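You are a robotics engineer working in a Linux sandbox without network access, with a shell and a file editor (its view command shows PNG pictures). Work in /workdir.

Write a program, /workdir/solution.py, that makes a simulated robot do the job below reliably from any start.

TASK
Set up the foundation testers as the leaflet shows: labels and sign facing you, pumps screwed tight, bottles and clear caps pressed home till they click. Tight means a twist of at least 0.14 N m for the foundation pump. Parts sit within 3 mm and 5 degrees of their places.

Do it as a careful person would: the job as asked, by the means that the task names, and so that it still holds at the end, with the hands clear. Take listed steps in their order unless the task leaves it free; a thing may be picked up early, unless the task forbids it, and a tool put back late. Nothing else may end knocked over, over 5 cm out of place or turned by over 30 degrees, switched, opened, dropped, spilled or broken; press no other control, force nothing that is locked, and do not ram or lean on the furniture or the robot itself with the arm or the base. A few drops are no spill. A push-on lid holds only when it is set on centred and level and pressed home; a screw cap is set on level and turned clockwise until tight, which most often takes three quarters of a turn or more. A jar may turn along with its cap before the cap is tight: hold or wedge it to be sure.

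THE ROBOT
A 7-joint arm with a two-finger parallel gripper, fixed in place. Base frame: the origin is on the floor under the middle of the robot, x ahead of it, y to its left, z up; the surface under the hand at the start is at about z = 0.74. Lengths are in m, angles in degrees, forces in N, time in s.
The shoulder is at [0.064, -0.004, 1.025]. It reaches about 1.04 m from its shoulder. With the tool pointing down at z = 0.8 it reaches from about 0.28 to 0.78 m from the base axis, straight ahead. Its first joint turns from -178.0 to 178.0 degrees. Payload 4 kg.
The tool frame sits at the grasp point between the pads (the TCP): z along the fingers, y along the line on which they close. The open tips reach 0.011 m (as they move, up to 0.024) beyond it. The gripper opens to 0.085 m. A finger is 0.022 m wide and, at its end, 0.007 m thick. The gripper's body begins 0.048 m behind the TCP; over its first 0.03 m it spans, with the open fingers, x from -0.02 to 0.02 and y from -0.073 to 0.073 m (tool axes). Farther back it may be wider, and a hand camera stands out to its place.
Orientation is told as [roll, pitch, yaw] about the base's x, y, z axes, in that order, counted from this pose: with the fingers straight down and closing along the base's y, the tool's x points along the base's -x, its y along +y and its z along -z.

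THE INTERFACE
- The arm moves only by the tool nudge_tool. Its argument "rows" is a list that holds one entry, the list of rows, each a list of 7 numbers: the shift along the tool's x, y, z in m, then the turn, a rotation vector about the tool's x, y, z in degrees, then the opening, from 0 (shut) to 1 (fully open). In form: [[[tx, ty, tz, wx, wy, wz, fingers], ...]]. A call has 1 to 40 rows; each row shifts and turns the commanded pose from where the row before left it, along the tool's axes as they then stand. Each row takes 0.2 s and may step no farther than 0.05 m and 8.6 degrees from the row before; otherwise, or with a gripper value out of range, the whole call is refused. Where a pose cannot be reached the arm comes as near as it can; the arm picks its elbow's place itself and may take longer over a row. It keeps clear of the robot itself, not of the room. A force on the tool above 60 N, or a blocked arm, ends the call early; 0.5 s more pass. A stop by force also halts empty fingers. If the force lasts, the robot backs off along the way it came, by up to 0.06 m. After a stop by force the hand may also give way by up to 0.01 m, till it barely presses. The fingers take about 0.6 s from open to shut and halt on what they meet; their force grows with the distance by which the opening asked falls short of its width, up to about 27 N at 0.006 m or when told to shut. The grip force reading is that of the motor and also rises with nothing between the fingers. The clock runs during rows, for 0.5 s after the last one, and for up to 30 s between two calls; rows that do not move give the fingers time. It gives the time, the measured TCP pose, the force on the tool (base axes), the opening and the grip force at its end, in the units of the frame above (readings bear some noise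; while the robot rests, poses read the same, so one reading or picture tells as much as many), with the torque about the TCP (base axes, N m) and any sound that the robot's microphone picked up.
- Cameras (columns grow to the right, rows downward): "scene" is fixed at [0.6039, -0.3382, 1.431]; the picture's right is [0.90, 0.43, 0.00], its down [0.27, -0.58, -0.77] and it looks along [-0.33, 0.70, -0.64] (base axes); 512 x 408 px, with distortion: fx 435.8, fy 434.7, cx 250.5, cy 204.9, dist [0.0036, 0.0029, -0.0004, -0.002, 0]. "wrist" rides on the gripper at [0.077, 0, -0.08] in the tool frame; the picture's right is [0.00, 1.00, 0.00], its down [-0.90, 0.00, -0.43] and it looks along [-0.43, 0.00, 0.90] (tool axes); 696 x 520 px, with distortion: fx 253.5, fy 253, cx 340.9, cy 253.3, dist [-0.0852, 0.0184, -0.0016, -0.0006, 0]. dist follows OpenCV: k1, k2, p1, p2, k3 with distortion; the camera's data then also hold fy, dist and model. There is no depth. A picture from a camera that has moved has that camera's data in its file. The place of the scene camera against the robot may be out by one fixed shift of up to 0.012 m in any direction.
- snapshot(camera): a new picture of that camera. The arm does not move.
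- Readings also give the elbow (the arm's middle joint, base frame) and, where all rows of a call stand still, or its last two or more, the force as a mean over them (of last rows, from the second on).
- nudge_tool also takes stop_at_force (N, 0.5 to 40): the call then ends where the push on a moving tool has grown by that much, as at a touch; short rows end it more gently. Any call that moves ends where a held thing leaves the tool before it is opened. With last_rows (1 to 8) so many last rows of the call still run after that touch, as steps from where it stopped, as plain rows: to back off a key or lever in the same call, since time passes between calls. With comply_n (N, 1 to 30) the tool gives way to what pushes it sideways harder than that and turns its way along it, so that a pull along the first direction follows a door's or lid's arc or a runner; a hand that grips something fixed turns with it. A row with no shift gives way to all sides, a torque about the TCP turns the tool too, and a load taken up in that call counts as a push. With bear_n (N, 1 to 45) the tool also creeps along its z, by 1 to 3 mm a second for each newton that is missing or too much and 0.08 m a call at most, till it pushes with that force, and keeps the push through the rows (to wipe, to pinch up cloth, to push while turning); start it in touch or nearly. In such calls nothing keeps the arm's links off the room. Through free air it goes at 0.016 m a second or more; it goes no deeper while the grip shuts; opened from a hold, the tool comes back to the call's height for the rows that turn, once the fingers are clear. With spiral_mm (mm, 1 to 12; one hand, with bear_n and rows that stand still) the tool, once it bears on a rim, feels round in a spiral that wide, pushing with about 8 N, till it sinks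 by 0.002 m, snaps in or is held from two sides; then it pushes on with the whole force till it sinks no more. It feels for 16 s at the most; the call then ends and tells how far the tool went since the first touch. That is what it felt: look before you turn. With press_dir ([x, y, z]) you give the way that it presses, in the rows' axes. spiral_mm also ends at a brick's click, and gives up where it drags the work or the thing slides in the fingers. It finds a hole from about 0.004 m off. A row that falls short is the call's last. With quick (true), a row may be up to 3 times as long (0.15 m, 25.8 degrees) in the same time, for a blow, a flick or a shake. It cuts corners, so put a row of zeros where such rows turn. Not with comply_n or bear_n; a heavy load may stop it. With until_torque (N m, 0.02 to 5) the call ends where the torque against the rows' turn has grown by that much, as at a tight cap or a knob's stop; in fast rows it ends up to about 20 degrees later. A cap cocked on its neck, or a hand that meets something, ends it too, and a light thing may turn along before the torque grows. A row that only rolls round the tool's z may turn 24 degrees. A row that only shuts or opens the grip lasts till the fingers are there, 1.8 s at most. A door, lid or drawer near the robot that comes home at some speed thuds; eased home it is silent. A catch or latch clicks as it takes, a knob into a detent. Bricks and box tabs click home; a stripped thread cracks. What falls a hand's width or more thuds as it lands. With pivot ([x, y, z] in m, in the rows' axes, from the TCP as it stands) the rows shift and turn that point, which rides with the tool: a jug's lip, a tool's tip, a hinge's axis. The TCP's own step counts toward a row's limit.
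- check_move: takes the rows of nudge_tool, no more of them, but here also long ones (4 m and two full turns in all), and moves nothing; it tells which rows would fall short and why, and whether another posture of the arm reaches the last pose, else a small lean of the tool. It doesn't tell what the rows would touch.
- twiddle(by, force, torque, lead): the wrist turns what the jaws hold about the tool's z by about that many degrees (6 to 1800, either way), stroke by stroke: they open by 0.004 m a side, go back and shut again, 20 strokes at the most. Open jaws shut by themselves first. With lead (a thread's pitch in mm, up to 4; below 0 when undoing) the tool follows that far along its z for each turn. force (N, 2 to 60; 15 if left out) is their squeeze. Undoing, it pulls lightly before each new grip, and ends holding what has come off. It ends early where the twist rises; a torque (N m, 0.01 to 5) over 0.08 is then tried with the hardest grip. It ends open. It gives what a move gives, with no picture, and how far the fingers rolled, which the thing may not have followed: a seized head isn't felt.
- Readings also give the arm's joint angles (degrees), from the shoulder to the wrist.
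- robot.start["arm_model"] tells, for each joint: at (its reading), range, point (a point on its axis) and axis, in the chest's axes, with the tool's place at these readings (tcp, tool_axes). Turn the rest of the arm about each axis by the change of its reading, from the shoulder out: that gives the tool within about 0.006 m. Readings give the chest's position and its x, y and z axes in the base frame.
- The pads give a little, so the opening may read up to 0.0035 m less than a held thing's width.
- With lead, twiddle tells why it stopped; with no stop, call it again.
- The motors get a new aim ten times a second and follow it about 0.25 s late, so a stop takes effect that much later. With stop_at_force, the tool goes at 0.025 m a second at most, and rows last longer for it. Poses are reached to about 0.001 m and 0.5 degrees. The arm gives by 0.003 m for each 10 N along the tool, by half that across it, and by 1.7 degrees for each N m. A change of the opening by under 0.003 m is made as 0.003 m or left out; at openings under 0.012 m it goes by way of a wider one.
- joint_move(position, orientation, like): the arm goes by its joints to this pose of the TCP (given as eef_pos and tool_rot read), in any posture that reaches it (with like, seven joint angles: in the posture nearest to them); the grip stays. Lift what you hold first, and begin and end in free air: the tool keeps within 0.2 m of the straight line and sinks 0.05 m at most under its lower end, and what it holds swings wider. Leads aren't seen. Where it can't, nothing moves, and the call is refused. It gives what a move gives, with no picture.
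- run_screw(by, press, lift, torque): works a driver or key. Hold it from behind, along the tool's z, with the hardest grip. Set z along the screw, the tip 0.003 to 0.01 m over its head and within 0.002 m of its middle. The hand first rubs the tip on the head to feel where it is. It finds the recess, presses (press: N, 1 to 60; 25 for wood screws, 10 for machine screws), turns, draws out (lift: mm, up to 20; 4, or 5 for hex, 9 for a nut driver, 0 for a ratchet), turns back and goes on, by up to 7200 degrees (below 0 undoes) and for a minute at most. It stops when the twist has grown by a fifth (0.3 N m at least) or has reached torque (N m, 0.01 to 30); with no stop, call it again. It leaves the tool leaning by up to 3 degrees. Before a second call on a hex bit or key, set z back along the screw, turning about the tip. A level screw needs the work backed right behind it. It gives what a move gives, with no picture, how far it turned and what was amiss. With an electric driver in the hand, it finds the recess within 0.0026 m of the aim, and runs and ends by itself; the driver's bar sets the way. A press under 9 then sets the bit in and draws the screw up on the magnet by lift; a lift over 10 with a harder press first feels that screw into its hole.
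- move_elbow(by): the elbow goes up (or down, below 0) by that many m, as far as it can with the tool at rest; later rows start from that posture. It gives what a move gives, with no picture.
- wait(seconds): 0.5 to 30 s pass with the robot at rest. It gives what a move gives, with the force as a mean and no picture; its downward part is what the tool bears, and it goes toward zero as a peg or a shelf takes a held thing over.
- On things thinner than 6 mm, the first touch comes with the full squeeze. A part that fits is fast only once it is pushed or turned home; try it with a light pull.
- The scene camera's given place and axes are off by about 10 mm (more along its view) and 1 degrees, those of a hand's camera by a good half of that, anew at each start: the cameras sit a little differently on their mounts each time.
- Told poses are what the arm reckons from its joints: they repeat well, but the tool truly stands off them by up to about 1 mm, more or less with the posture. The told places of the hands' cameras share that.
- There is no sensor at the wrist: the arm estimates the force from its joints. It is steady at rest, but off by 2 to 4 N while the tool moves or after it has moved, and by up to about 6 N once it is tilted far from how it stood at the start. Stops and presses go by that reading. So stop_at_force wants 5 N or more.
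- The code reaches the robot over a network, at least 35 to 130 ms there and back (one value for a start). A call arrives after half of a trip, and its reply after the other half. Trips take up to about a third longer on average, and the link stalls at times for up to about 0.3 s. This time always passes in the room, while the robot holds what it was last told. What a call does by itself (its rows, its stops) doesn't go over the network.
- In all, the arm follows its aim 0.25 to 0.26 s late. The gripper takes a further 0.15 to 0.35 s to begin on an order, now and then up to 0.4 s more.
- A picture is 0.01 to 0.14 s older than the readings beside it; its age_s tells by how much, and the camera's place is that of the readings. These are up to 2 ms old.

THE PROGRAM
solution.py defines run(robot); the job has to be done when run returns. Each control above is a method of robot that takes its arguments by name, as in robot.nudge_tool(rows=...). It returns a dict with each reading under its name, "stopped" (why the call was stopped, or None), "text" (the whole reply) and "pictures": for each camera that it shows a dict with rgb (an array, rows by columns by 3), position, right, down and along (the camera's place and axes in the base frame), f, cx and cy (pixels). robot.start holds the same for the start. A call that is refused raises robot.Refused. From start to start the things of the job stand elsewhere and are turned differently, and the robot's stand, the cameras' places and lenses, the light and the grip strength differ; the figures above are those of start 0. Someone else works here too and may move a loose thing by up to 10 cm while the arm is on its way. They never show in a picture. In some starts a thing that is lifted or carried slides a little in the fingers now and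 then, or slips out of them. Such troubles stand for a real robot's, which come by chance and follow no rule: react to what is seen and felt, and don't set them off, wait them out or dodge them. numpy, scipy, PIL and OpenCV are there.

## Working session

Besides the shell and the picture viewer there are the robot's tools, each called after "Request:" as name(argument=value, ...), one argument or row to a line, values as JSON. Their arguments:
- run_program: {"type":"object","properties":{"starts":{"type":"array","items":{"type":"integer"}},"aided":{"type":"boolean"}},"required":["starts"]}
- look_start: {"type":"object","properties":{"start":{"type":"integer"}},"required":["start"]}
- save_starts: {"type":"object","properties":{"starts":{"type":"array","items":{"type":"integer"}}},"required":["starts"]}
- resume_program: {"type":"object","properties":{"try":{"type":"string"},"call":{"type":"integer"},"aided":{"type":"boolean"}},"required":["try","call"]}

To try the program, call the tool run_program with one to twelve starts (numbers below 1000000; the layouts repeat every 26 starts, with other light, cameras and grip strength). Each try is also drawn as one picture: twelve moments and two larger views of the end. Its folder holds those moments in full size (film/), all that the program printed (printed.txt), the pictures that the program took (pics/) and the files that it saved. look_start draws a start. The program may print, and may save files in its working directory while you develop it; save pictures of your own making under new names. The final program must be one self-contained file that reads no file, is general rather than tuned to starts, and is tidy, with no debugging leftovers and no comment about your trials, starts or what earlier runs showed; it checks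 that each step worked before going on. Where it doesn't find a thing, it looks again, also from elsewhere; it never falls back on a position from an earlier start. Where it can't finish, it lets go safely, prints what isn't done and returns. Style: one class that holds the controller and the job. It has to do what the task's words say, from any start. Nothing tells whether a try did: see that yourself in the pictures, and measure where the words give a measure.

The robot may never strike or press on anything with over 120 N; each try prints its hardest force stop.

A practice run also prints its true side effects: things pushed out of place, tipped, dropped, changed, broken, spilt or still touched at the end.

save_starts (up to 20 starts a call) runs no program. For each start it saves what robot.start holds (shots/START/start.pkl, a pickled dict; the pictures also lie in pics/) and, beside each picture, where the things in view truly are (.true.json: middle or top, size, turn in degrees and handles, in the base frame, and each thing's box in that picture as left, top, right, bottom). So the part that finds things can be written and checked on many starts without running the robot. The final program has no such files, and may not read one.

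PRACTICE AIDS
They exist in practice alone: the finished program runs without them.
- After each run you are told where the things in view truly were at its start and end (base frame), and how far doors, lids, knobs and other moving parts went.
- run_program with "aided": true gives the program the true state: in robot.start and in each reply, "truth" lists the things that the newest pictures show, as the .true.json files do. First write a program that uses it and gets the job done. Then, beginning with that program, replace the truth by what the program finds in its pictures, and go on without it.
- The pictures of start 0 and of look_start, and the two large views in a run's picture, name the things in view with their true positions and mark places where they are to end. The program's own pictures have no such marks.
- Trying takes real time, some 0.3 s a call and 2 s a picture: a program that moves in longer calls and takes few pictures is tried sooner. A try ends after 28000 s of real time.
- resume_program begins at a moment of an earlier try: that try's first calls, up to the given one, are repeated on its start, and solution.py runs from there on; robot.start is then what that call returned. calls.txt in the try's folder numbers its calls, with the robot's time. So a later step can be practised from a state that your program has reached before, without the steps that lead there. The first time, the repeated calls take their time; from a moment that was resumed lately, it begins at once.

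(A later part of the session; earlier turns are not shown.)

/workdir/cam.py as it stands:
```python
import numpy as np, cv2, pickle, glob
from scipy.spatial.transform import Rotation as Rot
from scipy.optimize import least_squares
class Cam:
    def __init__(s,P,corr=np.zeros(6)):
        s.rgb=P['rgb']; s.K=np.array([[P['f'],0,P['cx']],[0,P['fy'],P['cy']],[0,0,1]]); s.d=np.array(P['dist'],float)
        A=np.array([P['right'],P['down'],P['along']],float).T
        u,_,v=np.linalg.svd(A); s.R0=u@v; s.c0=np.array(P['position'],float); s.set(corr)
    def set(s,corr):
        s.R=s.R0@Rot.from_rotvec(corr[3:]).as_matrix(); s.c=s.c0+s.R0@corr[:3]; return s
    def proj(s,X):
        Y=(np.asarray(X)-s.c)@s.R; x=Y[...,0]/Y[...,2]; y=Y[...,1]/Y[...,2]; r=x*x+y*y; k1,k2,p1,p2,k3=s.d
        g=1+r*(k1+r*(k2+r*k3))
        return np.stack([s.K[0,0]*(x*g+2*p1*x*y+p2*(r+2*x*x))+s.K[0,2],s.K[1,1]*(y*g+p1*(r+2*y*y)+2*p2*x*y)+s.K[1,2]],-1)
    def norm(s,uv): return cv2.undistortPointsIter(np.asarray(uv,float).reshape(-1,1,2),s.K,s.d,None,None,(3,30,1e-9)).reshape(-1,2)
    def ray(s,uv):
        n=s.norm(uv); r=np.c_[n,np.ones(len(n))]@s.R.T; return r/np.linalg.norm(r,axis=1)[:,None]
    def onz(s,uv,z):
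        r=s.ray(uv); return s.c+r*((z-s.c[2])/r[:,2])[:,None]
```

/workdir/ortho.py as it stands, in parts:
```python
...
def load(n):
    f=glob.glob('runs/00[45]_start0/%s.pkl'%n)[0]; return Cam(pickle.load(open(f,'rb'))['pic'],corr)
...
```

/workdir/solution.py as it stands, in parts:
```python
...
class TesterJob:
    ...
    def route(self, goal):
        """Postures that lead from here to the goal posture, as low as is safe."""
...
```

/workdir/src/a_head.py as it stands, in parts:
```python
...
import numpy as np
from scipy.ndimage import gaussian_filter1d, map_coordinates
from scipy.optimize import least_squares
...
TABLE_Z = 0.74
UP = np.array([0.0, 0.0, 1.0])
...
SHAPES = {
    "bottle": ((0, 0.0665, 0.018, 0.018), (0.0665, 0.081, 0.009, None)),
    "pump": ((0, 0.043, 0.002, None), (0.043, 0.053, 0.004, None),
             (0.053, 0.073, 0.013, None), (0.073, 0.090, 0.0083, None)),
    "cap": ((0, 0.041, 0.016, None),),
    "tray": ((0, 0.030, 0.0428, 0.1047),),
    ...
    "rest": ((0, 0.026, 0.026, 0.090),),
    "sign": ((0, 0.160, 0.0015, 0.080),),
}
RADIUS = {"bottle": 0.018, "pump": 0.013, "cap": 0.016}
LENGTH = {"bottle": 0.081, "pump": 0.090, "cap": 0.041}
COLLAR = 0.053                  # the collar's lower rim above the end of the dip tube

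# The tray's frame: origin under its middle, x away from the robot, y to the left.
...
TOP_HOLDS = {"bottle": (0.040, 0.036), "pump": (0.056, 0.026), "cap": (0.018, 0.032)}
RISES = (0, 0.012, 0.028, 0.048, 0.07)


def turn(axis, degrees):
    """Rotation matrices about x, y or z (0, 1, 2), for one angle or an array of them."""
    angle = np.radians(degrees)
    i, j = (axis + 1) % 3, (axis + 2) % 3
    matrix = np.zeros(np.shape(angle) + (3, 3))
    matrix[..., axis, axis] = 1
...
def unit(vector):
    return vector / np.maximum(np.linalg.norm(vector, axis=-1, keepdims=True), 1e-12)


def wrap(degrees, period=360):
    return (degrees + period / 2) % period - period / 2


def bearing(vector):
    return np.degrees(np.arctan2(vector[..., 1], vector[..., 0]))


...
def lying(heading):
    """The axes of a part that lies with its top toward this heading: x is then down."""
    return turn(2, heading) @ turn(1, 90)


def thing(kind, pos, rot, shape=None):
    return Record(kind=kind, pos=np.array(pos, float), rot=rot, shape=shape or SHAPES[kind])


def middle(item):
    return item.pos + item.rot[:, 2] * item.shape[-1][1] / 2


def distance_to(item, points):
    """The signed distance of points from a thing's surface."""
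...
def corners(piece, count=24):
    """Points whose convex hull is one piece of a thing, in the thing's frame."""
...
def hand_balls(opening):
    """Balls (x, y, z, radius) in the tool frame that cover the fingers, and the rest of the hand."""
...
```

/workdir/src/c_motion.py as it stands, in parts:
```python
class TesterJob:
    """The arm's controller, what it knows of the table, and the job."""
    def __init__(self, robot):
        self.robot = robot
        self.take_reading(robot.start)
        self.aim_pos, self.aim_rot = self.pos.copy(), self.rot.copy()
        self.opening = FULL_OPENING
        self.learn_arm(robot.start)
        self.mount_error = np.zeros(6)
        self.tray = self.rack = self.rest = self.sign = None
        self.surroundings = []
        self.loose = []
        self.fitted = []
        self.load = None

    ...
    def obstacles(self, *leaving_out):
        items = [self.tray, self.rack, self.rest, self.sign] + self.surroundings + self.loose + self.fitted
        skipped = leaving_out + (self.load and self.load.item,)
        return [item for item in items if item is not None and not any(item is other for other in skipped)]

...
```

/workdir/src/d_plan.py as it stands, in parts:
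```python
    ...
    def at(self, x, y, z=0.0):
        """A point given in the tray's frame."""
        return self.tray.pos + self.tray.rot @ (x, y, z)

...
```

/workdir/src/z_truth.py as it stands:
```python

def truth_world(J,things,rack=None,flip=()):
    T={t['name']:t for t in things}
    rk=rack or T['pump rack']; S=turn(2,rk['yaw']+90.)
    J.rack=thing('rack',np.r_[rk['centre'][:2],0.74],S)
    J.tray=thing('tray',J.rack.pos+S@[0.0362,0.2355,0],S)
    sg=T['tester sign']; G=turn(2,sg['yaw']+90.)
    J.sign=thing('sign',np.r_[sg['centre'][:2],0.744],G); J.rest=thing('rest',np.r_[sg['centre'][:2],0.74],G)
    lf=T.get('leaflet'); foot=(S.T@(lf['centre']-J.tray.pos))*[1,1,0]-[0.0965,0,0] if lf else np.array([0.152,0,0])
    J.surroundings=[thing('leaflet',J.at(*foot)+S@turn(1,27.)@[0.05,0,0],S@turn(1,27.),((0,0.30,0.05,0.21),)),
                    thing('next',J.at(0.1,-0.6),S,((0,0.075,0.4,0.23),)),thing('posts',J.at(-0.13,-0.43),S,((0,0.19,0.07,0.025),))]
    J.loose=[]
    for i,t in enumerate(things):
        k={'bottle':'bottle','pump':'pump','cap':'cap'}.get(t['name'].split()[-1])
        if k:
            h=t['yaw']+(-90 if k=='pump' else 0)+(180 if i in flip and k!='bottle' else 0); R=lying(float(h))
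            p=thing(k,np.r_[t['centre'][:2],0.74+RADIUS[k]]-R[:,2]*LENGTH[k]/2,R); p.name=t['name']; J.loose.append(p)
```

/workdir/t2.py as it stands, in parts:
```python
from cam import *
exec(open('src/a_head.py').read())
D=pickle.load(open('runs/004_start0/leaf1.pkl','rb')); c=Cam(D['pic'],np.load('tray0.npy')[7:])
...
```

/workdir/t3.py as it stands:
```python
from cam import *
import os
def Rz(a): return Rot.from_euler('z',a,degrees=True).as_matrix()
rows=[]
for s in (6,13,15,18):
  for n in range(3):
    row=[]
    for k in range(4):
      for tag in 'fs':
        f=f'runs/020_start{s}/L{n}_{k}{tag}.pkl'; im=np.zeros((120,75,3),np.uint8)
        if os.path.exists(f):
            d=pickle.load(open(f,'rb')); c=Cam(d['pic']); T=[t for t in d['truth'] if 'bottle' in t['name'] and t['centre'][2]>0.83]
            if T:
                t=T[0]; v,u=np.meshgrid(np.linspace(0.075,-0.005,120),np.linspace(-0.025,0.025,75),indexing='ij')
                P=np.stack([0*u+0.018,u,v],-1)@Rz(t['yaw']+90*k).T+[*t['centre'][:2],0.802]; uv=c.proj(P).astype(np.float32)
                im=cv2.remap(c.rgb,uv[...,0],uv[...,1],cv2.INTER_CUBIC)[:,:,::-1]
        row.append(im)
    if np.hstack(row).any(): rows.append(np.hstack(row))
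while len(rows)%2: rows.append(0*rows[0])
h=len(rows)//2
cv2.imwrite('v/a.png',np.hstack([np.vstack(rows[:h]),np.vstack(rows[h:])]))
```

View /workdir/v/a.png

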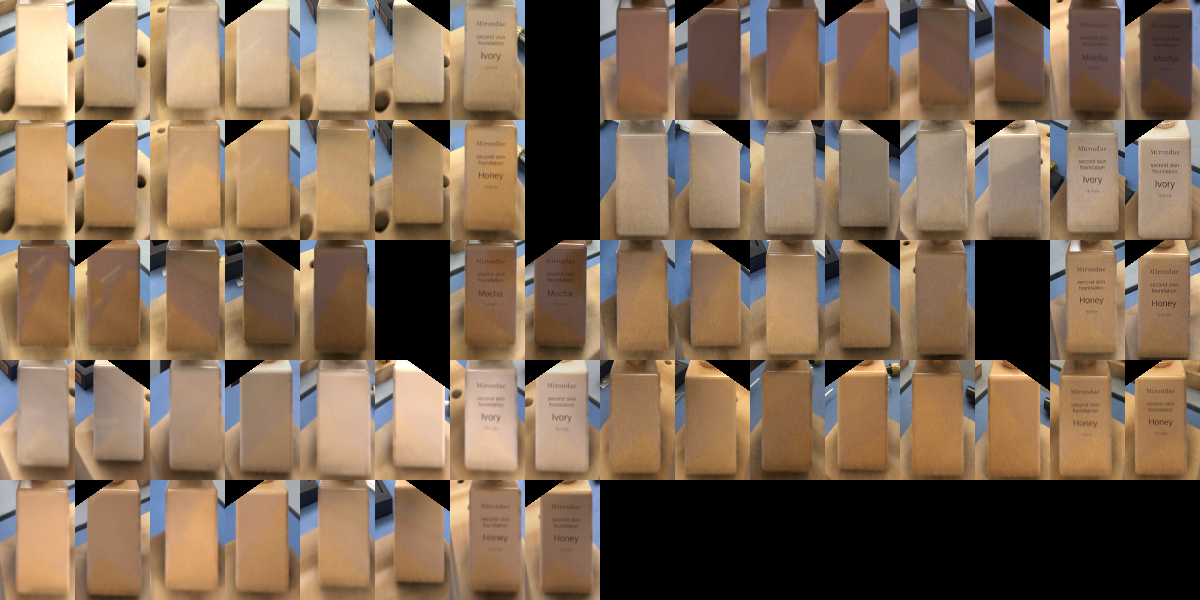

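```bash
cd /workdir
ls -l --time-style=full-iso runs/020*/printed.txt runs/020_start2/solution.py x6.py| cut -c30-; ls runs/017_start0/*.pkl runs/018_start0/*.pkl | xargs -n1 basename | tr '\n' ' '
cat > t4.py <<'EOF'
from cam import *
rows=[]
for r,names in (('017',('h277','held283','o290','a299','h305','cheld2')),('018',None)):
    F=[glob.glob(f'runs/{r}_start0/{n}.pkl')[0] for n in names] if names else [sorted(glob.glob(f'runs/018_start0/{p}.pkl'))[i] for p,i in (('h2[0-9][0-9]',0),('held*',0),('o2*',0),('a3*',0),('h3*',0),('cheld2',0))]
    row=[]
    for f in F:
        d=pickle.load(open(f,'rb')); c=Cam(d['pic']); T=[t for t in d['truth'] if 'clear' in t['name']]; t=min(T,key=lambda t:np.linalg.norm(d['p']-t['centre']))
        u=c.proj(np.array(t['centre'])); h=0.034*253/np.linalg.norm(c.c-t['centre'])
        M=np.array([[h/100,0,u[0]-h],[0,h/100,u[1]-h]]); row.append(cv2.warpAffine(c.rgb,M,(200,200),flags=cv2.INTER_CUBIC|cv2.WARP_INVERSE_MAP)[:,:,::-1])
    rows.append(np.hstack(row))
cv2.imwrite('v/a.png',np.vstack(rows))
EOF
python3 t4.py
```

```text
8 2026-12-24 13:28:00.975791965 +0000 runs/020_start13/printed.txt
1 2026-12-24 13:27:53.279792311 +0000 runs/020_start15/printed.txt
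6 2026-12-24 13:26:32.601273152 +0000 runs/020_start18/printed.txt
5 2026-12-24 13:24:10.147802332 +0000 runs/020_start2/printed.txt
9 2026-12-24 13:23:57.217518328 +0000 runs/020_start2/solution.py
3 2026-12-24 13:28:04.123791824 +0000 runs/020_start6/printed.txt
1 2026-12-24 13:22:58.980780370 +0000 x6.py
a299.pkl cheld2.pkl h277.pkl h305.pkl held283.pkl o290.pkl t297.pkl a302.pkl bear11.pkl bear14.pkl bear17.pkl bear20.pkl bear5.pkl bear8.pkl cheld2.pkl end.pkl h279.pkl h307.pkl held285.pkl near.pkl o297.pkl over.pkl t300.pkl touch.pkl 
```

View /workdir/v/a.png

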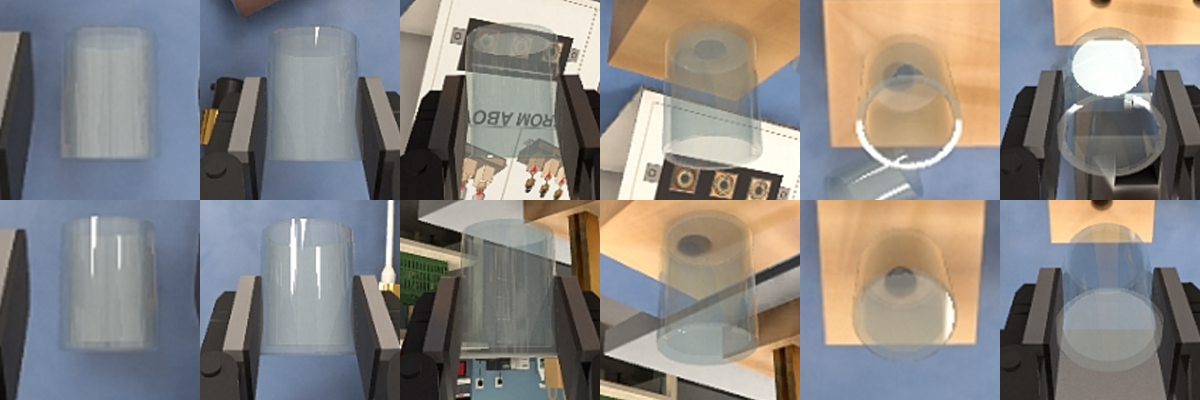

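```bash
cd /workdir
cat > src/b_geom.py <<'EOF'


def in_line_of_sight(item, origin, points):
    """Whether the rays from the origin through the points meet a thing."""
    start, way = (origin - item.pos) @ item.rot, (points - origin) @ item.rot + 1e-12
    met = np.zeros(points.shape[:-1], bool)
    for low, high, half_x, half_y in item.shape:
        spans = [(2, low, high)] + ([(0, -half_x, half_x), (1, -half_y, half_y)] if half_y else [])
        ends = [((a - start[axis]) / way[..., axis], (b - start[axis]) / way[..., axis]) for axis, a, b in spans]
        if half_y is None:
            square, mixed = (way[..., :2] ** 2).sum(-1), way[..., :2] @ start[:2]
            root = np.sqrt(np.maximum(mixed ** 2 - square * (start[:2] @ start[:2] - half_x ** 2), 0))
            ends.append(((-mixed - root) / square, (-mixed + root) / square))
        enters = np.maximum.reduce([np.minimum(*pair) for pair in ends])
        leaves = np.minimum.reduce([np.maximum(*pair) for pair in ends])
        met |= leaves > np.maximum(enters, 0)
    return met


def grown(item, margin):
    shape = [(low - margin, high + margin, half_x + margin, half_y and half_y + margin)
             for low, high, half_x, half_y in item.shape]
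    return thing(item.kind, item.pos, item.rot, shape)


def reverse(part):
    """Turn a part end for end where it is."""
    centre = middle(part)
    part.rot = part.rot @ turn(0, 180)
    part.pos = centre - part.rot[:, 2] * LENGTH[part.kind] / 2


def make_view(picture, mount_error):
    """A picture with its camera; its blueness tells the table from what lies on it."""
    smooth = cv2.GaussianBlur(picture["rgb"].astype(np.float32), (0, 0), 0.7)
    left, _, right = np.linalg.svd(np.array([picture[axis] for axis in ("right", "down", "along")]).T)
    view = Record(rgb=picture["rgb"].astype(np.float32), told=(np.array(picture["position"]), left @ right),
                  blueness=np.log((smooth[..., 2] + 12) / (smooth[..., 0] + 12)),
                  focal=np.array([picture["f"], picture["fy"]]), centre=np.array([picture["cx"], picture["cy"]]),
                  dist=picture["dist"], hidden=np.zeros(smooth.shape[:2], np.float32))
    return remount(view, mount_error)


def remount(view, error):
    pos, rot = view.told
    view.pos, view.rot = pos + rot @ error[:3], rot @ Rotation.from_rotvec(error[3:]).as_matrix()
    return view


def project(view, points):
    """Pixels of points; those far out of the camera's field land far out of the picture."""
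    local = (points - view.pos) @ view.rot
    depth = np.maximum(local[..., 2], 1e-3)
    x, y = local[..., 0] / depth, local[..., 1] / depth
    r2 = x * x + y * y
    k1, k2, p1, p2, k3 = view.dist
    gain = np.where(r2 < 4, 1 + r2 * (k1 + r2 * (k2 + r2 * k3)), 1)
    x, y, r2 = (np.clip(value, -9, 9) for value in (x, y, r2))
    bent = [x * gain + 2 * p1 * x * y + p2 * (r2 + 2 * x * x), y * gain + 2 * p2 * x * y + p1 * (r2 + 2 * y * y)]
    return np.stack(bent, -1) * view.focal + view.centre


def sample(view, image, pixels):
    """An image's values at a grid of pixels; NaN off the picture and where the hand is in the way."""
    pixels = pixels.astype(np.float32)
    values = cv2.remap(image, pixels, None, cv2.INTER_LINEAR)
    values[cv2.remap(view.hidden, pixels, None, cv2.INTER_LINEAR, borderValue=1) > 0] = np.nan
    return values


def outline(view, item, spacing=4):
    """Points on the outline of a thing's pieces as a camera sees it, its direction and outward normal."""
    found = []
    for piece in item.shape:
        points = corners(piece) @ item.rot.T + item.pos
        sight = unit(points.mean(0) - view.pos)
        across = unit(np.cross(sight, view.rot[:, 1] + 0.01 * view.rot[:, 0]))
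        rays = (points - view.pos) @ np.c_[across, np.cross(sight, across), sight]
        if rays[:, 2].min() < 0.01:
            continue
        hull = cv2.convexHull((rays[:, :2] / rays[:, 2:]).astype(np.float32), returnPoints=False)[:, 0]
        for a, b in zip(points[hull], points[np.roll(hull, -1)]):
            count = int(np.linalg.norm(b - a) * view.focal[0] / np.linalg.norm(a - view.pos) / spacing) + 1
            normal = unit(np.cross(b - a, a - view.pos))
            normal *= np.sign(normal @ (a - points.mean(0)))
            found += [(a + (b - a) * (i + 0.5) / count, unit(b - a), normal) for i in range(count)]
    return np.array(found).reshape(-1, 3, 3).transpose(1, 0, 2)


def find_steps(view, image, pixels, normals, reach):
    """Where along the normals, within so many pixels, an image rises most, and how steeply."""
    offsets = np.arange(-reach - 2, reach + 2.01, 0.5)
    profiles = sample(view, image, pixels[:, None] + offsets[:, None] * normals[:, None])
    slopes = 2 * gaussian_filter1d(np.nan_to_num(profiles), 1.6, axis=1, order=1)
    peak = slopes[:, 4:-4].argmax(1) + 4
    before, top, after = (slopes[np.arange(len(peak)), peak + step] for step in (-1, 0, 1))
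    shift = np.clip(0.5 * (before - after) / np.minimum(before - 2 * top + after, -1e-9), -1, 1)
    return offsets[peak] + 0.5 * shift, np.where(np.isfinite(profiles).all(1), top, np.nan)


def match(evidence, item, headings, rim):
    """How well a thing's footprint, with a free rim round it, fits a map, and at which heading."""
    hull = np.vstack([corners(piece, 8) for piece in item.shape]) @ item.rot.T + item.pos
    span = int((np.hypot(hull[:, 0], hull[:, 1]).max() + rim) / CELL) + 1
    steps = np.arange(-span, span + 1) * CELL
    cells = np.stack(np.meshgrid(steps, steps, [MAP_HEIGHT], indexing="ij"), -1)[:, :, 0]
    best, heading = np.full(evidence.shape, -1.0), np.zeros(evidence.shape)
    for angle in headings:
        distance = distance_to(item, cells @ turn(2, angle))
        inside = np.clip(0.5 - distance / CELL, 0, 1)
        around = (1 - inside) * (distance < rim)
        kernel = 0.6 * inside / inside.sum() - 0.4 * around / around.sum()
        score = cv2.filter2D(evidence, -1, kernel.astype(np.float32), borderType=cv2.BORDER_CONSTANT)
        heading[score > best] = angle
        best = np.maximum(best, score)
    return best, heading
EOF
cat > src/e_see.py <<'EOF'

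    # ---------------------------------------------------------------- seeing

    def hand_view(self, picture):
        """A view of the hand's camera, with the fingers masked out."""
        view = make_view(picture, self.mount_error)
        fingers = hand_balls(self.width)[0]
        for finger in np.split(fingers[fingers[:, 2] > -0.045], 2):
            around = finger[:, None, :3] + (finger[:, None, 3:] + 0.004) * np.vstack([np.eye(3), -np.eye(3)])
            pixels = project(view, around.reshape(-1, 3) @ self.rot.T + self.pos)
            cv2.fillConvexPoly(view.hidden, cv2.convexHull(pixels.astype(np.int32)), 1)
        view.hidden[HAND_ROW:] = 1
        return view

    def snapshot(self):
        return self.hand_view(self.robot.snapshot(camera="wrist")["pictures"]["wrist"])

    def shows_table(self, view, points, items):
        """Whether the rays through these points would reach the table past the given things."""
        way = points - view.pos
        free = way[..., 2] < 0
        if self.table:
            free &= in_line_of_sight(self.table, view.pos, points)
        for item in items:
            if free.any():
                free[free] = ~in_line_of_sight(item, view.pos, points[free])
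        return free

    def find_edges(self, view, item, reach):
        """Where a thing's outline is seen against the table, and how many points were looked for."""
        points, directions, normals = outline(view, item)
        others = [grown(other, 0.002) for other in self.obstacles(item) if other.kind != "keep out"]
        wanted = self.shows_table(view, points + 0.002 * normals, others + [item])
        image, level = view.blueness, self.table_blueness
        if item.kind == "tray":
            # Its glossy sides mirror the table, and black has no hue to speak of.
            wanted &= points[:, 2] > TABLE_Z + item.shape[0][1] - 1e-4
            image, level = view.rgb[..., 2] - view.rgb[..., 0], 50
        if not wanted.any():
            return np.zeros((0, 3)), np.zeros((0, 2)), np.zeros((0, 2)), 0
        points, directions, normals = points[wanted], directions[wanted], normals[wanted]
        pixels = project(view, points)
        across = unit(project(view, points + 1e-3 * directions) - pixels)[:, ::-1] * (1, -1)
        across *= np.sign(((project(view, points + 1e-3 * normals) - pixels) * across).sum(1))[:, None]
        offsets, slopes = find_steps(view, image, pixels, across, reach)
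        seen = slopes > 0.045 * level
        return points[seen], (pixels + offsets[:, None] * across)[seen], across[seen], np.isfinite(slopes).sum()

    def fit(self, items, views, reaches=(5, 3, 2), calibrate=False):
        """Shift and turn things on the table, and mend the camera's mount, till outlines and edges meet.

        Each thing gets its support, the share of its outline that was confirmed, and the count looked for.
        """
        def residuals(values):
            if calibrate:
                for view in views:
                    remount(view, values[-6:])
            misses = []
            for item, change, edges in zip(items, values[:4 * len(items)].reshape(-1, 4), found):
                centre, spin = middle(item), turn(2, change[2])
                misses.append(change[3] + np.concatenate([
                    ((project(view, (points - centre) @ spin.T + centre + (*change[:2], 0)) - pixels) * across).sum(1)
                    for view, (points, pixels, across, _) in zip(views, edges)]))
            return misses

        scale = np.r_[np.tile([0.003, 0.003, 3, 0.3], len(items)), [0.01] * 3 * calibrate, [0.02] * 3 * calibrate]
        for reach in reaches:
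            found = [[self.find_edges(view, item, reach) for view in views] for item in items]
            start = np.r_[np.zeros(4 * len(items)), self.mount_error[:6 * calibrate]]
            values = least_squares(lambda v: np.concatenate(residuals(v) + [0.3 * v / scale]), start,
                                   loss="soft_l1", f_scale=0.3, x_scale=scale, max_nfev=20).x
            for item, change, edges, misses in zip(items, values[:4 * len(items)].reshape(-1, 4), found, residuals(values)):
                centre, spin = middle(item), turn(2, change[2])
                item.pos, item.rot = spin @ (item.pos - centre) + centre + (*change[:2], 0), spin @ item.rot
                item.looked = sum(edge[3] for edge in edges)
                item.support = (np.abs(misses) < 1.2).sum() / max(item.looked, 1)
            if calibrate:
                self.mount_error = values[-6:]

    def spot_tray(self, view):
        """The dark oblong on the blue table in one picture, roughly, and how well it fits."""
        steps = np.arange(-1, 1, 2 * CELL)
        cells = np.stack(np.meshgrid(steps[len(steps) // 3:], steps, [TABLE_Z + 0.02], indexing="ij"), -1)[:, :, 0]
        blue = view.blueness > max(0.2, 0.6 * np.percentile(view.blueness, 95))
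        grey = view.rgb.mean(2)
        dark = (grey < 0.8 * np.median(grey[blue])) & ~blue if blue.any() else blue
        blue, dark = (np.nan_to_num(sample(view, np.float32(mask), project(view, cells))) for mask in (blue, dark))
        steps = np.arange(-40, 41) * 2 * CELL
        patch = np.stack(np.meshgrid(steps, steps, [0.015], indexing="ij"), -1)[:, :, 0]
        best = 0, None
        for heading in range(-90, 90, 5):
            distance = distance_to(thing("tray", (0, 0, 0), turn(2, heading)), patch)
            inside, around = np.float32(distance < 0), np.float32((distance > 0.012) & (distance < 0.04))
            score = cv2.filter2D(dark, -1, inside / inside.sum()) * cv2.filter2D(blue, -1, around / around.sum())
            if score.max() > best[0]:
                pos = cells.reshape(-1, 3)[score.argmax()] - 0.02 * UP
                best = score.max(), thing("tray", pos, turn(2, heading + 180 * (turn(2, heading)[:, 0] @ pos < 0)))
        return best

    def map_table(self, views, known):
        """A map in the tray's frame of how solid each cell is; NaN where only known things were seen."""
        x, y = np.arange(-0.3, 0.32, CELL), np.arange(-0.42, 0.42, CELL)
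        cells = np.stack(np.meshgrid(x, y, [MAP_HEIGHT], indexing="ij"), -1)[:, :, 0] @ self.tray.rot.T + self.tray.pos
        solid = np.full(cells.shape[:2], np.nan, np.float32)
        for view in views:
            here = 1 - sample(view, view.blueness, project(view, cells)) / self.table_blueness
            seen = np.isfinite(here)
            seen[seen] = self.shows_table(view, cells[seen], [grown(item, 0.003) for item in known])
            solid[seen] = np.fmin(solid[seen], here[seen])
        return cells, solid

    def place_model(self, model, cell, heading):
        """A copy of a model that stands at the origin, moved to a cell of the map."""
        rot = self.tray.rot @ turn(2, heading)
        return thing(model.kind, cell - MAP_HEIGHT * UP + rot @ model.pos, rot @ model.rot, model.shape)

    def find_fixtures(self, views):
        """Find the table's edges, the leaflet, the pump rack and the sign in its rest."""
        self.table = self.rack = self.rest = self.sign = None
        self.surroundings = []
        cells, solid = self.map_table(views, [self.tray])
        blue = cv2.morphologyEx(np.uint8(solid < 0.4), cv2.MORPH_OPEN, np.ones((7, 7), np.uint8))
        labels = cv2.connectedComponents(blue)[1]
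        top = (cells[labels == np.bincount(labels[labels > 0]).argmax()] - self.tray.pos) @ self.tray.rot
        low, high = np.percentile(top, [0.05, 99.95], axis=0)
        self.table = thing("table", self.at(*(low + high)[:2] / 2), self.tray.rot,
                           ((-0.001, 0, *(high - low)[:2] / 2),))
        on_table = distance_to(self.table, cells - MAP_HEIGHT * UP) < 0.001
        evidence = np.float32(np.nan_to_num(2 * np.clip(solid, 0, 1) - 1) * on_table)
        for kind, headings in (("leaflet", range(-12, 13, 3)), ("rack", range(-30, 31, 5)), ("rest", range(-45, 46, 5))):
            model = thing(kind, (0, 0, 0), np.eye(3), LEAFLET_FOOT if kind == "leaflet" else None)
            score, heading = match(evidence, model, headings, 0.012)
            best = np.unravel_index(score.argmax(), score.shape)
            item = self.place_model(model, cells[best], heading[best])
            item.score = score[best]
            if kind == "leaflet":
                item.pos -= item.rot[:, 0] * LEAFLET_FOOT[0][2]
                item.rot = item.rot @ turn(1, LEAFLET_LEAN)
                item.shape = SHAPES[kind]
                item.pos += item.rot[:, 0] * item.shape[0][2]
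                self.surroundings = [item]
            else:
                setattr(self, kind, item)
            evidence[distance_to(item, cells) < 0.004] = 0
        self.sign = thing("sign", self.rest.pos + REST_FLOOR * UP, self.rest.rot)
        self.fit([self.rack, self.rest, self.sign], views, (8, 5, 3, 2))

    def find_parts(self, views):
        """Find the loose parts on the table."""
        self.loose = []
        cells, solid = self.map_table(views, [item for item in self.obstacles() if item.kind != "keep out"])
        options = []
        for kind, stands, level in FOOTPRINTS:
            model = thing(kind, (0, 0, 0), np.eye(3)) if stands else \
                thing(kind, (-LENGTH[kind] / 2, 0, RADIUS[kind]), lying(0))
            evidence = np.float32(np.nan_to_num(1 - 2 * np.minimum(np.abs(np.clip(solid, 0, 1) / level - 1), 1)))
            symmetry = {"bottle": 90, "cap": 10}[kind] if stands else 180 if kind == "cap" else 360
            score, heading = match(evidence, model, range(0, symmetry, 10), 0.008)
            peaks = (score > 0.45) & (score == cv2.dilate(score, np.ones((9, 9))))
            options += [(score[at], self.place_model(model, cells[at], heading[at])) for at in zip(*np.nonzero(peaks))]
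        for score, part in sorted(options, key=lambda option: -option[0]):
            spine = part.pos + np.outer(np.linspace(0.15, 0.85, 5), part.rot[:, 2] * LENGTH[part.kind])
            if all(distance_to(other, spine).min() > 0.003 for other in self.loose):
                part.score = score
                self.loose.append(part)
        for part in self.loose:
            self.fit([part], views)
EOF
python3 - <<'EOF'
s=open('src/a_head.py').read()
s=s.replace('''    "sign": ((0, 0.160, 0.0015, 0.080),),
}''','''    "sign": ((0, 0.160, 0.0015, 0.080),),
    "leaflet": ((0, 0.300, 0.050, 0.210),),
}
LEAFLET_FOOT = ((0, 0.03, 0.03, 0.210),)
LEAFLET_LEAN = 27
REST_FLOOR = 0.004''')
s=s.replace('''RISES = (0, 0.012, 0.028, 0.048, 0.07)
''','''RISES = (0, 0.012, 0.028, 0.048, 0.07)

# The map of the table, and what is looked for in it: (kind, standing, how solid it looks).
CELL = 0.002
MAP_HEIGHT = 0.014
FOOTPRINTS = (("bottle", False, 1), ("pump", False, 1), ("cap", False, 0.55), ("bottle", True, 1), ("cap", True, 0.55))
HAND_ROW = 355                  # below this row the hand's camera sees only the hand
''')
s=s.replace("from scipy.ndimage import gaussian_filter1d, map_coordinates","from scipy.ndimage import gaussian_filter1d")
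open('src/a_head.py','w').write(s)
s=open('src/c_motion.py').read()
s=s.replace("self.tray = self.rack = self.rest = self.sign = None","self.table_blueness = None\n        self.table = self.tray = self.rack = self.rest = self.sign = None")
open('src/c_motion.py','w').write(s)
EOF
cat > off.py <<'EOF'
import pickle,time,json,glob,sys
exec(compile(''.join(open(f).read() for f in sorted(glob.glob('src/[a-x]_*.py'))+['src/z_truth.py']),'all','exec'))
open('all','w').write(''.join(open(f).read() for f in sorted(glob.glob('src/[a-x]_*.py'))+['src/z_truth.py']))
np.set_printoptions(precision=4, suppress=True, linewidth=200)
def loadviews(J,F):
    V=[];T={}
    for f in F:
        d=pickle.load(open(f,'rb')); J.pos,J.rot,J.width=d['p'],d['R'],d.get('width',0.085); V.append(J.hand_view(d['pic']))
        for t in d['truth'] or []: T[(t['name'],tuple(t['centre']))]=t
    return V,list(T.values())
def job(s): return TesterJob(Record(start=pickle.load(open(f'shots/{s%26}/start.pkl','rb'))))
def nearest(T,it,word):
    L=[t for t in T if t['name'].endswith(word)]; return min(L,key=lambda t:np.linalg.norm(middle(it)-t['centre'])) if L else None
EOF
cat > t5.py <<'EOF'
from off import *
maps=[];out={}
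for s in [int(a) for a in sys.argv[1:]] or (0,1,2,7,9,14,16,20,22,25):
    t0=time.time(); J=job(s); V,T=loadviews(J,[f'runs/008_start{s}/v{i}.pkl' for i in range(11)])
    sc,J.tray=J.spot_tray(V[0]); b=V[0].blueness; J.table_blueness=np.median(b[b>0.6*np.percentile(b,95)])
    J.fit([J.tray],V,(14,10,5,3,2),True); t1=time.time()
    J.find_fixtures(V); t2=time.time(); J.fit([J.tray,J.rack],V,(2,2),True); J.find_parts(V)
    print(s,'lv %.2f tray yaw %.2f sup %.2f'%(J.table_blueness,bearing(J.tray.rot[:,0]),J.tray.support),np.round(J.mount_error*([1000]*3+[57.3]*3),1),'table',np.round(J.tray.rot.T@(J.table.pos-J.tray.pos),3)[:2],np.round(J.table.shape[0][2:],3),'%.0f %.0f %.0f'%(t1-t0,t2-t1,time.time()-t2))
    o=''
    for it,w in ((J.rack,'pump rack'),(J.rest,'rest'),(J.sign,'sign'),(J.surroundings[0],'leaflet')):
        t=nearest(T,it,w); o+=' %s %s %.1f s%.2f/%.2f'%(w,np.round((middle(it)-t['centre'])@J.tray.rot*1000)[:2],wrap(bearing(it.rot[:,0])-t['yaw']-90),getattr(it,'score',0),getattr(it,'support',0))
    print('   ',o); o=''
    for p in J.loose:
        t=nearest(T,p,p.kind); o+=' %s%s %.1f %.0f s%.2f/%.2f'%(p.kind[0],'^' if p.rot[2,2]>0.5 else '',np.linalg.norm(middle(p)-t['centre'])*1000,wrap(bearing(p.rot[:,2])-t['yaw']),p.score,p.support)
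    print('   ',len(J.loose),o)
    cells,solid=J.map_table(V,J.obstacles()[:5]); maps.append(np.where(np.isnan(solid)[...,None],[80,0,0],np.clip(np.nan_to_num(solid)*200+20,0,255)[...,None]).astype(np.uint8)[::-1,::-1])
    J.robot=None; out[s]=J.__dict__
pickle.dump(out,open('t5.pkl','wb'))
while len(maps)%3: maps.append(0*maps[0])
cv2.imwrite('v/a.png',np.vstack([np.hstack(maps[i:i+3]) for i in range(0,len(maps),3)]))
EOF
python3 t5.py 2>&1 | tail -40
```

```text
0 lv 0.30 tray yaw 45.10 sup 0.97 [-4.3  0.6 -0.9 -0.6  0.5  0.1] table [ 0.039 -0.001] [0.279 0.345] 1 1 3
     pump rack [-0.  1.] 0.1 s0.74/0.96 rest [-0.  2.] 0.0 s0.72/0.99 sign [-1.  2.] 1.8 s0.00/0.88 leaflet [13.  0.] 0.1 s0.59/0.00
    8  p 1.7 91 s0.80/0.68 p 0.7 -89 s0.78/0.70 p 2.0 -90 s0.75/0.62 b 1.3 1 s0.70/0.90 b 1.4 0 s0.66/0.82 b 1.5 -0 s0.61/0.87 b^ 196.0 132 s0.52/0.25 c 1.4 -1 s0.48/0.78
1 lv 0.35 tray yaw -0.11 sup 0.96 [-1.6  1.1 -3.7 -0.3  1.  -0.2] table [0.038 0.   ] [0.28  0.346] 1 1 3
     pump rack [ 0. -1.] -0.1 s0.74/0.93 rest [ 0. -0.] 0.0 s0.76/0.94 sign [2. 0.] -0.1 s0.00/0.92 leaflet [13.  1.] -0.1 s0.59/0.00
    9  b 1.7 0 s0.77/0.90 p 1.0 90 s0.73/0.71 b 0.7 -1 s0.72/0.74 b 1.1 -0 s0.70/0.90 p 0.5 91 s0.69/0.65 p 1.0 89 s0.67/0.66 c^ 8.3 78 s0.61/0.32 c 0.9 -91 s0.57/0.65 c 0.7 -1 s0.56/0.80
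2 lv 0.36 tray yaw 44.98 sup 0.94 [ 5.6 -2.2 -5.7  0.2 -0.4  0.2] table [0.039 0.   ] [0.279 0.346] 1 1 3
     pump rack [-1.  0.] 0.1 s0.79/0.98 rest [-1.  1.] -0.0 s0.70/0.82 sign [-2.  0.] 1.3 s0.00/0.96 leaflet [12.  0.] 0.1 s0.56/0.00
    9  b 0.4 0 s0.81/0.88 b 0.8 1 s0.75/0.88 p 2.1 91 s0.75/0.59 p 1.6 89 s0.73/0.68 p 2.0 -89 s0.71/0.59 b 1.2 0 s0.67/0.86 c 1.4 180 s0.61/0.69 c^ 5.8 -89 s0.61/0.24 c^ 7.3 142 s0.54/0.20
7 lv 0.29 tray yaw 45.06 sup 0.96 [-0.4 -5.3  2.  -0.2  0.6 -0.1] table [0.038 0.   ] [0.278 0.346] 1 1 3
     pump rack [1. 2.] 0.1 s0.76/0.96 rest [0. 1.] -0.0 s0.70/0.86 sign [-1.  1.] 1.2 s0.00/1.00 leaflet [14. -0.] 1.1 s0.57/0.00
    9  b 1.5 -0 s0.80/0.70 p 0.5 90 s0.79/0.61 p 2.6 90 s0.76/0.54 p 2.0 -90 s0.75/0.59 c 3.2 1 s0.66/0.65 b 2.3 -0 s0.66/0.78 b 0.8 0 s0.61/0.89 c 1.6 177 s0.48/0.68 c 2.5 1 s0.46/0.85
9 lv 0.27 tray yaw 44.95 sup 0.96 [ 0.7  4.2 -2.7 -0.  -0.6  0.7] table [ 0.039 -0.001] [0.279 0.345] 1 1 3
     pump rack [ 0. -0.] 0.0 s0.73/0.97 rest [ 0. -0.] -0.2 s0.72/1.00 sign [-1.  1.] 1.3 s0.00/0.67 leaflet [13. -0.] 0.0 s0.58/0.00
    9  b 1.8 1 s0.78/0.72 p 0.5 -89 s0.77/0.60 p 1.6 -90 s0.73/0.60 p 0.6 89 s0.72/0.69 c 1.9 0 s0.67/0.80 b 0.2 0 s0.58/0.87 b 5.8 178 s0.54/0.96 p 111.3 150 s0.50/0.42 p 263.8 156 s0.46/0.38
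14 lv 0.38 tray yaw 44.85 sup 0.94 [ 2.1 -4.2 -0.   0.   0.1 -0.5] table [0.038 0.   ] [0.28  0.346] 1 1 3
     pump rack [-1. -0.] -0.1 s0.76/0.98 rest [-0.  0.] 0.3 s0.79/0.99 sign [1. 0.] 0.2 s0.00/0.86 leaflet [13. -1.] -0.1 s0.61/0.00
    9  p 1.5 90 s0.76/0.66 b 1.0 -1 s0.74/0.86 p 2.0 -90 s0.73/0.65 b 0.2 0 s0.72/0.90 b 0.9 -1 s0.71/0.86 p 2.0 89 s0.65/0.54 c 0.7 179 s0.59/0.66 c^ 7.8 -140 s0.58/0.29 c 1.9 179 s0.52/0.70
16 lv 0.36 tray yaw -0.05 sup 0.93 [-1.3  3.6  4.2  0.4 -0.5 -0.4] table [ 0.015 -0.002] [0.255 0.346] 2 1 3
     pump rack [ 1. -2.] -0.1 s0.73/0.94 rest [ 1. -1.] -0.1 s0.65/0.94 sign [ 2. -1.] 0.4 s0.00/0.85 leaflet [15. -0.] 1.0 s0.58/0.00
    7  b 1.4 -1 s0.74/0.84 p 1.3 179 s0.71/0.56 p 0.8 -88 s0.69/0.63 b 1.6 -1 s0.67/0.79 p 1.1 -90 s0.64/0.62 b 0.6 -0 s0.64/0.91 c 1.6 178 s0.56/0.87
20 lv 0.36 tray yaw 0.12 sup 0.97 [ 9.4 -0.9 15.7 -0.5  0.  -0.4] table [ 0.038 -0.001] [0.278 0.345] 2 1 3
     pump rack [ 1. -1.] 0.1 s0.72/0.97 rest [1. 0.] 0.5 s0.74/0.99 sign [-0. -1.] 2.0 s0.00/0.90 leaflet [15. -2.] 0.1 s0.57/0.00
    8  b 0.3 -0 s0.77/0.82 b 1.7 0 s0.72/0.79 p 1.6 89 s0.69/0.63 p 2.5 -90 s0.69/0.64 b 0.6 -1 s0.68/0.88 p 1.9 91 s0.66/0.56 c 1.8 180 s0.57/0.78 c^ 6.1 102 s0.55/0.21
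22 lv 0.36 tray yaw 44.88 sup 0.96 [-4.3  3.4 -3.4  0.1  0.6 -0.3] table [ 0.039 -0.001] [0.279 0.345] 1 2 4
     pump rack [-1. -1.] -0.1 s0.79/0.96 rest [ 1. -1.] 0.1 s0.75/1.00 sign [-0. -1.] 1.2 s0.00/0.74 leaflet [12. -5.] -2.1 s0.56/0.00
    8  p 1.5 -89 s0.78/0.63 p 1.5 89 s0.75/0.76 p 0.4 91 s0.66/0.61 b 1.3 -1 s0.66/0.91 b 0.6 -1 s0.65/0.92 b^ 31.6 172 s0.64/0.63 c 1.0 1 s0.63/0.88 c 0.5 -1 s0.61/0.87
Traceback (most recent call last):
  File "/workdir/t5.py", line 4, in <module>
    t0=time.time(); J=job(s); V,T=loadviews(J,[f'runs/008_start{s}/v{i}.pkl' for i in range(11)])
                                  ~~~~~~~~~^^^^^^^^^^^^^^^^^^^^^^^^^^^^^^^^^^^^^^^^^^^^^^^^^^^^^^
  File "/workdir/off.py", line 8, in loadviews
    d=pickle.load(open(f,'rb')); J.pos,J.rot,J.width=d['p'],d['R'],d.get('width',0.085); V.append(J.hand_view(d['pic']))
                  ~~~~^^^^^^^^
FileNotFoundError: [Errno 2] No such file or directory: 'runs/008_start25/v9.pkl'
```

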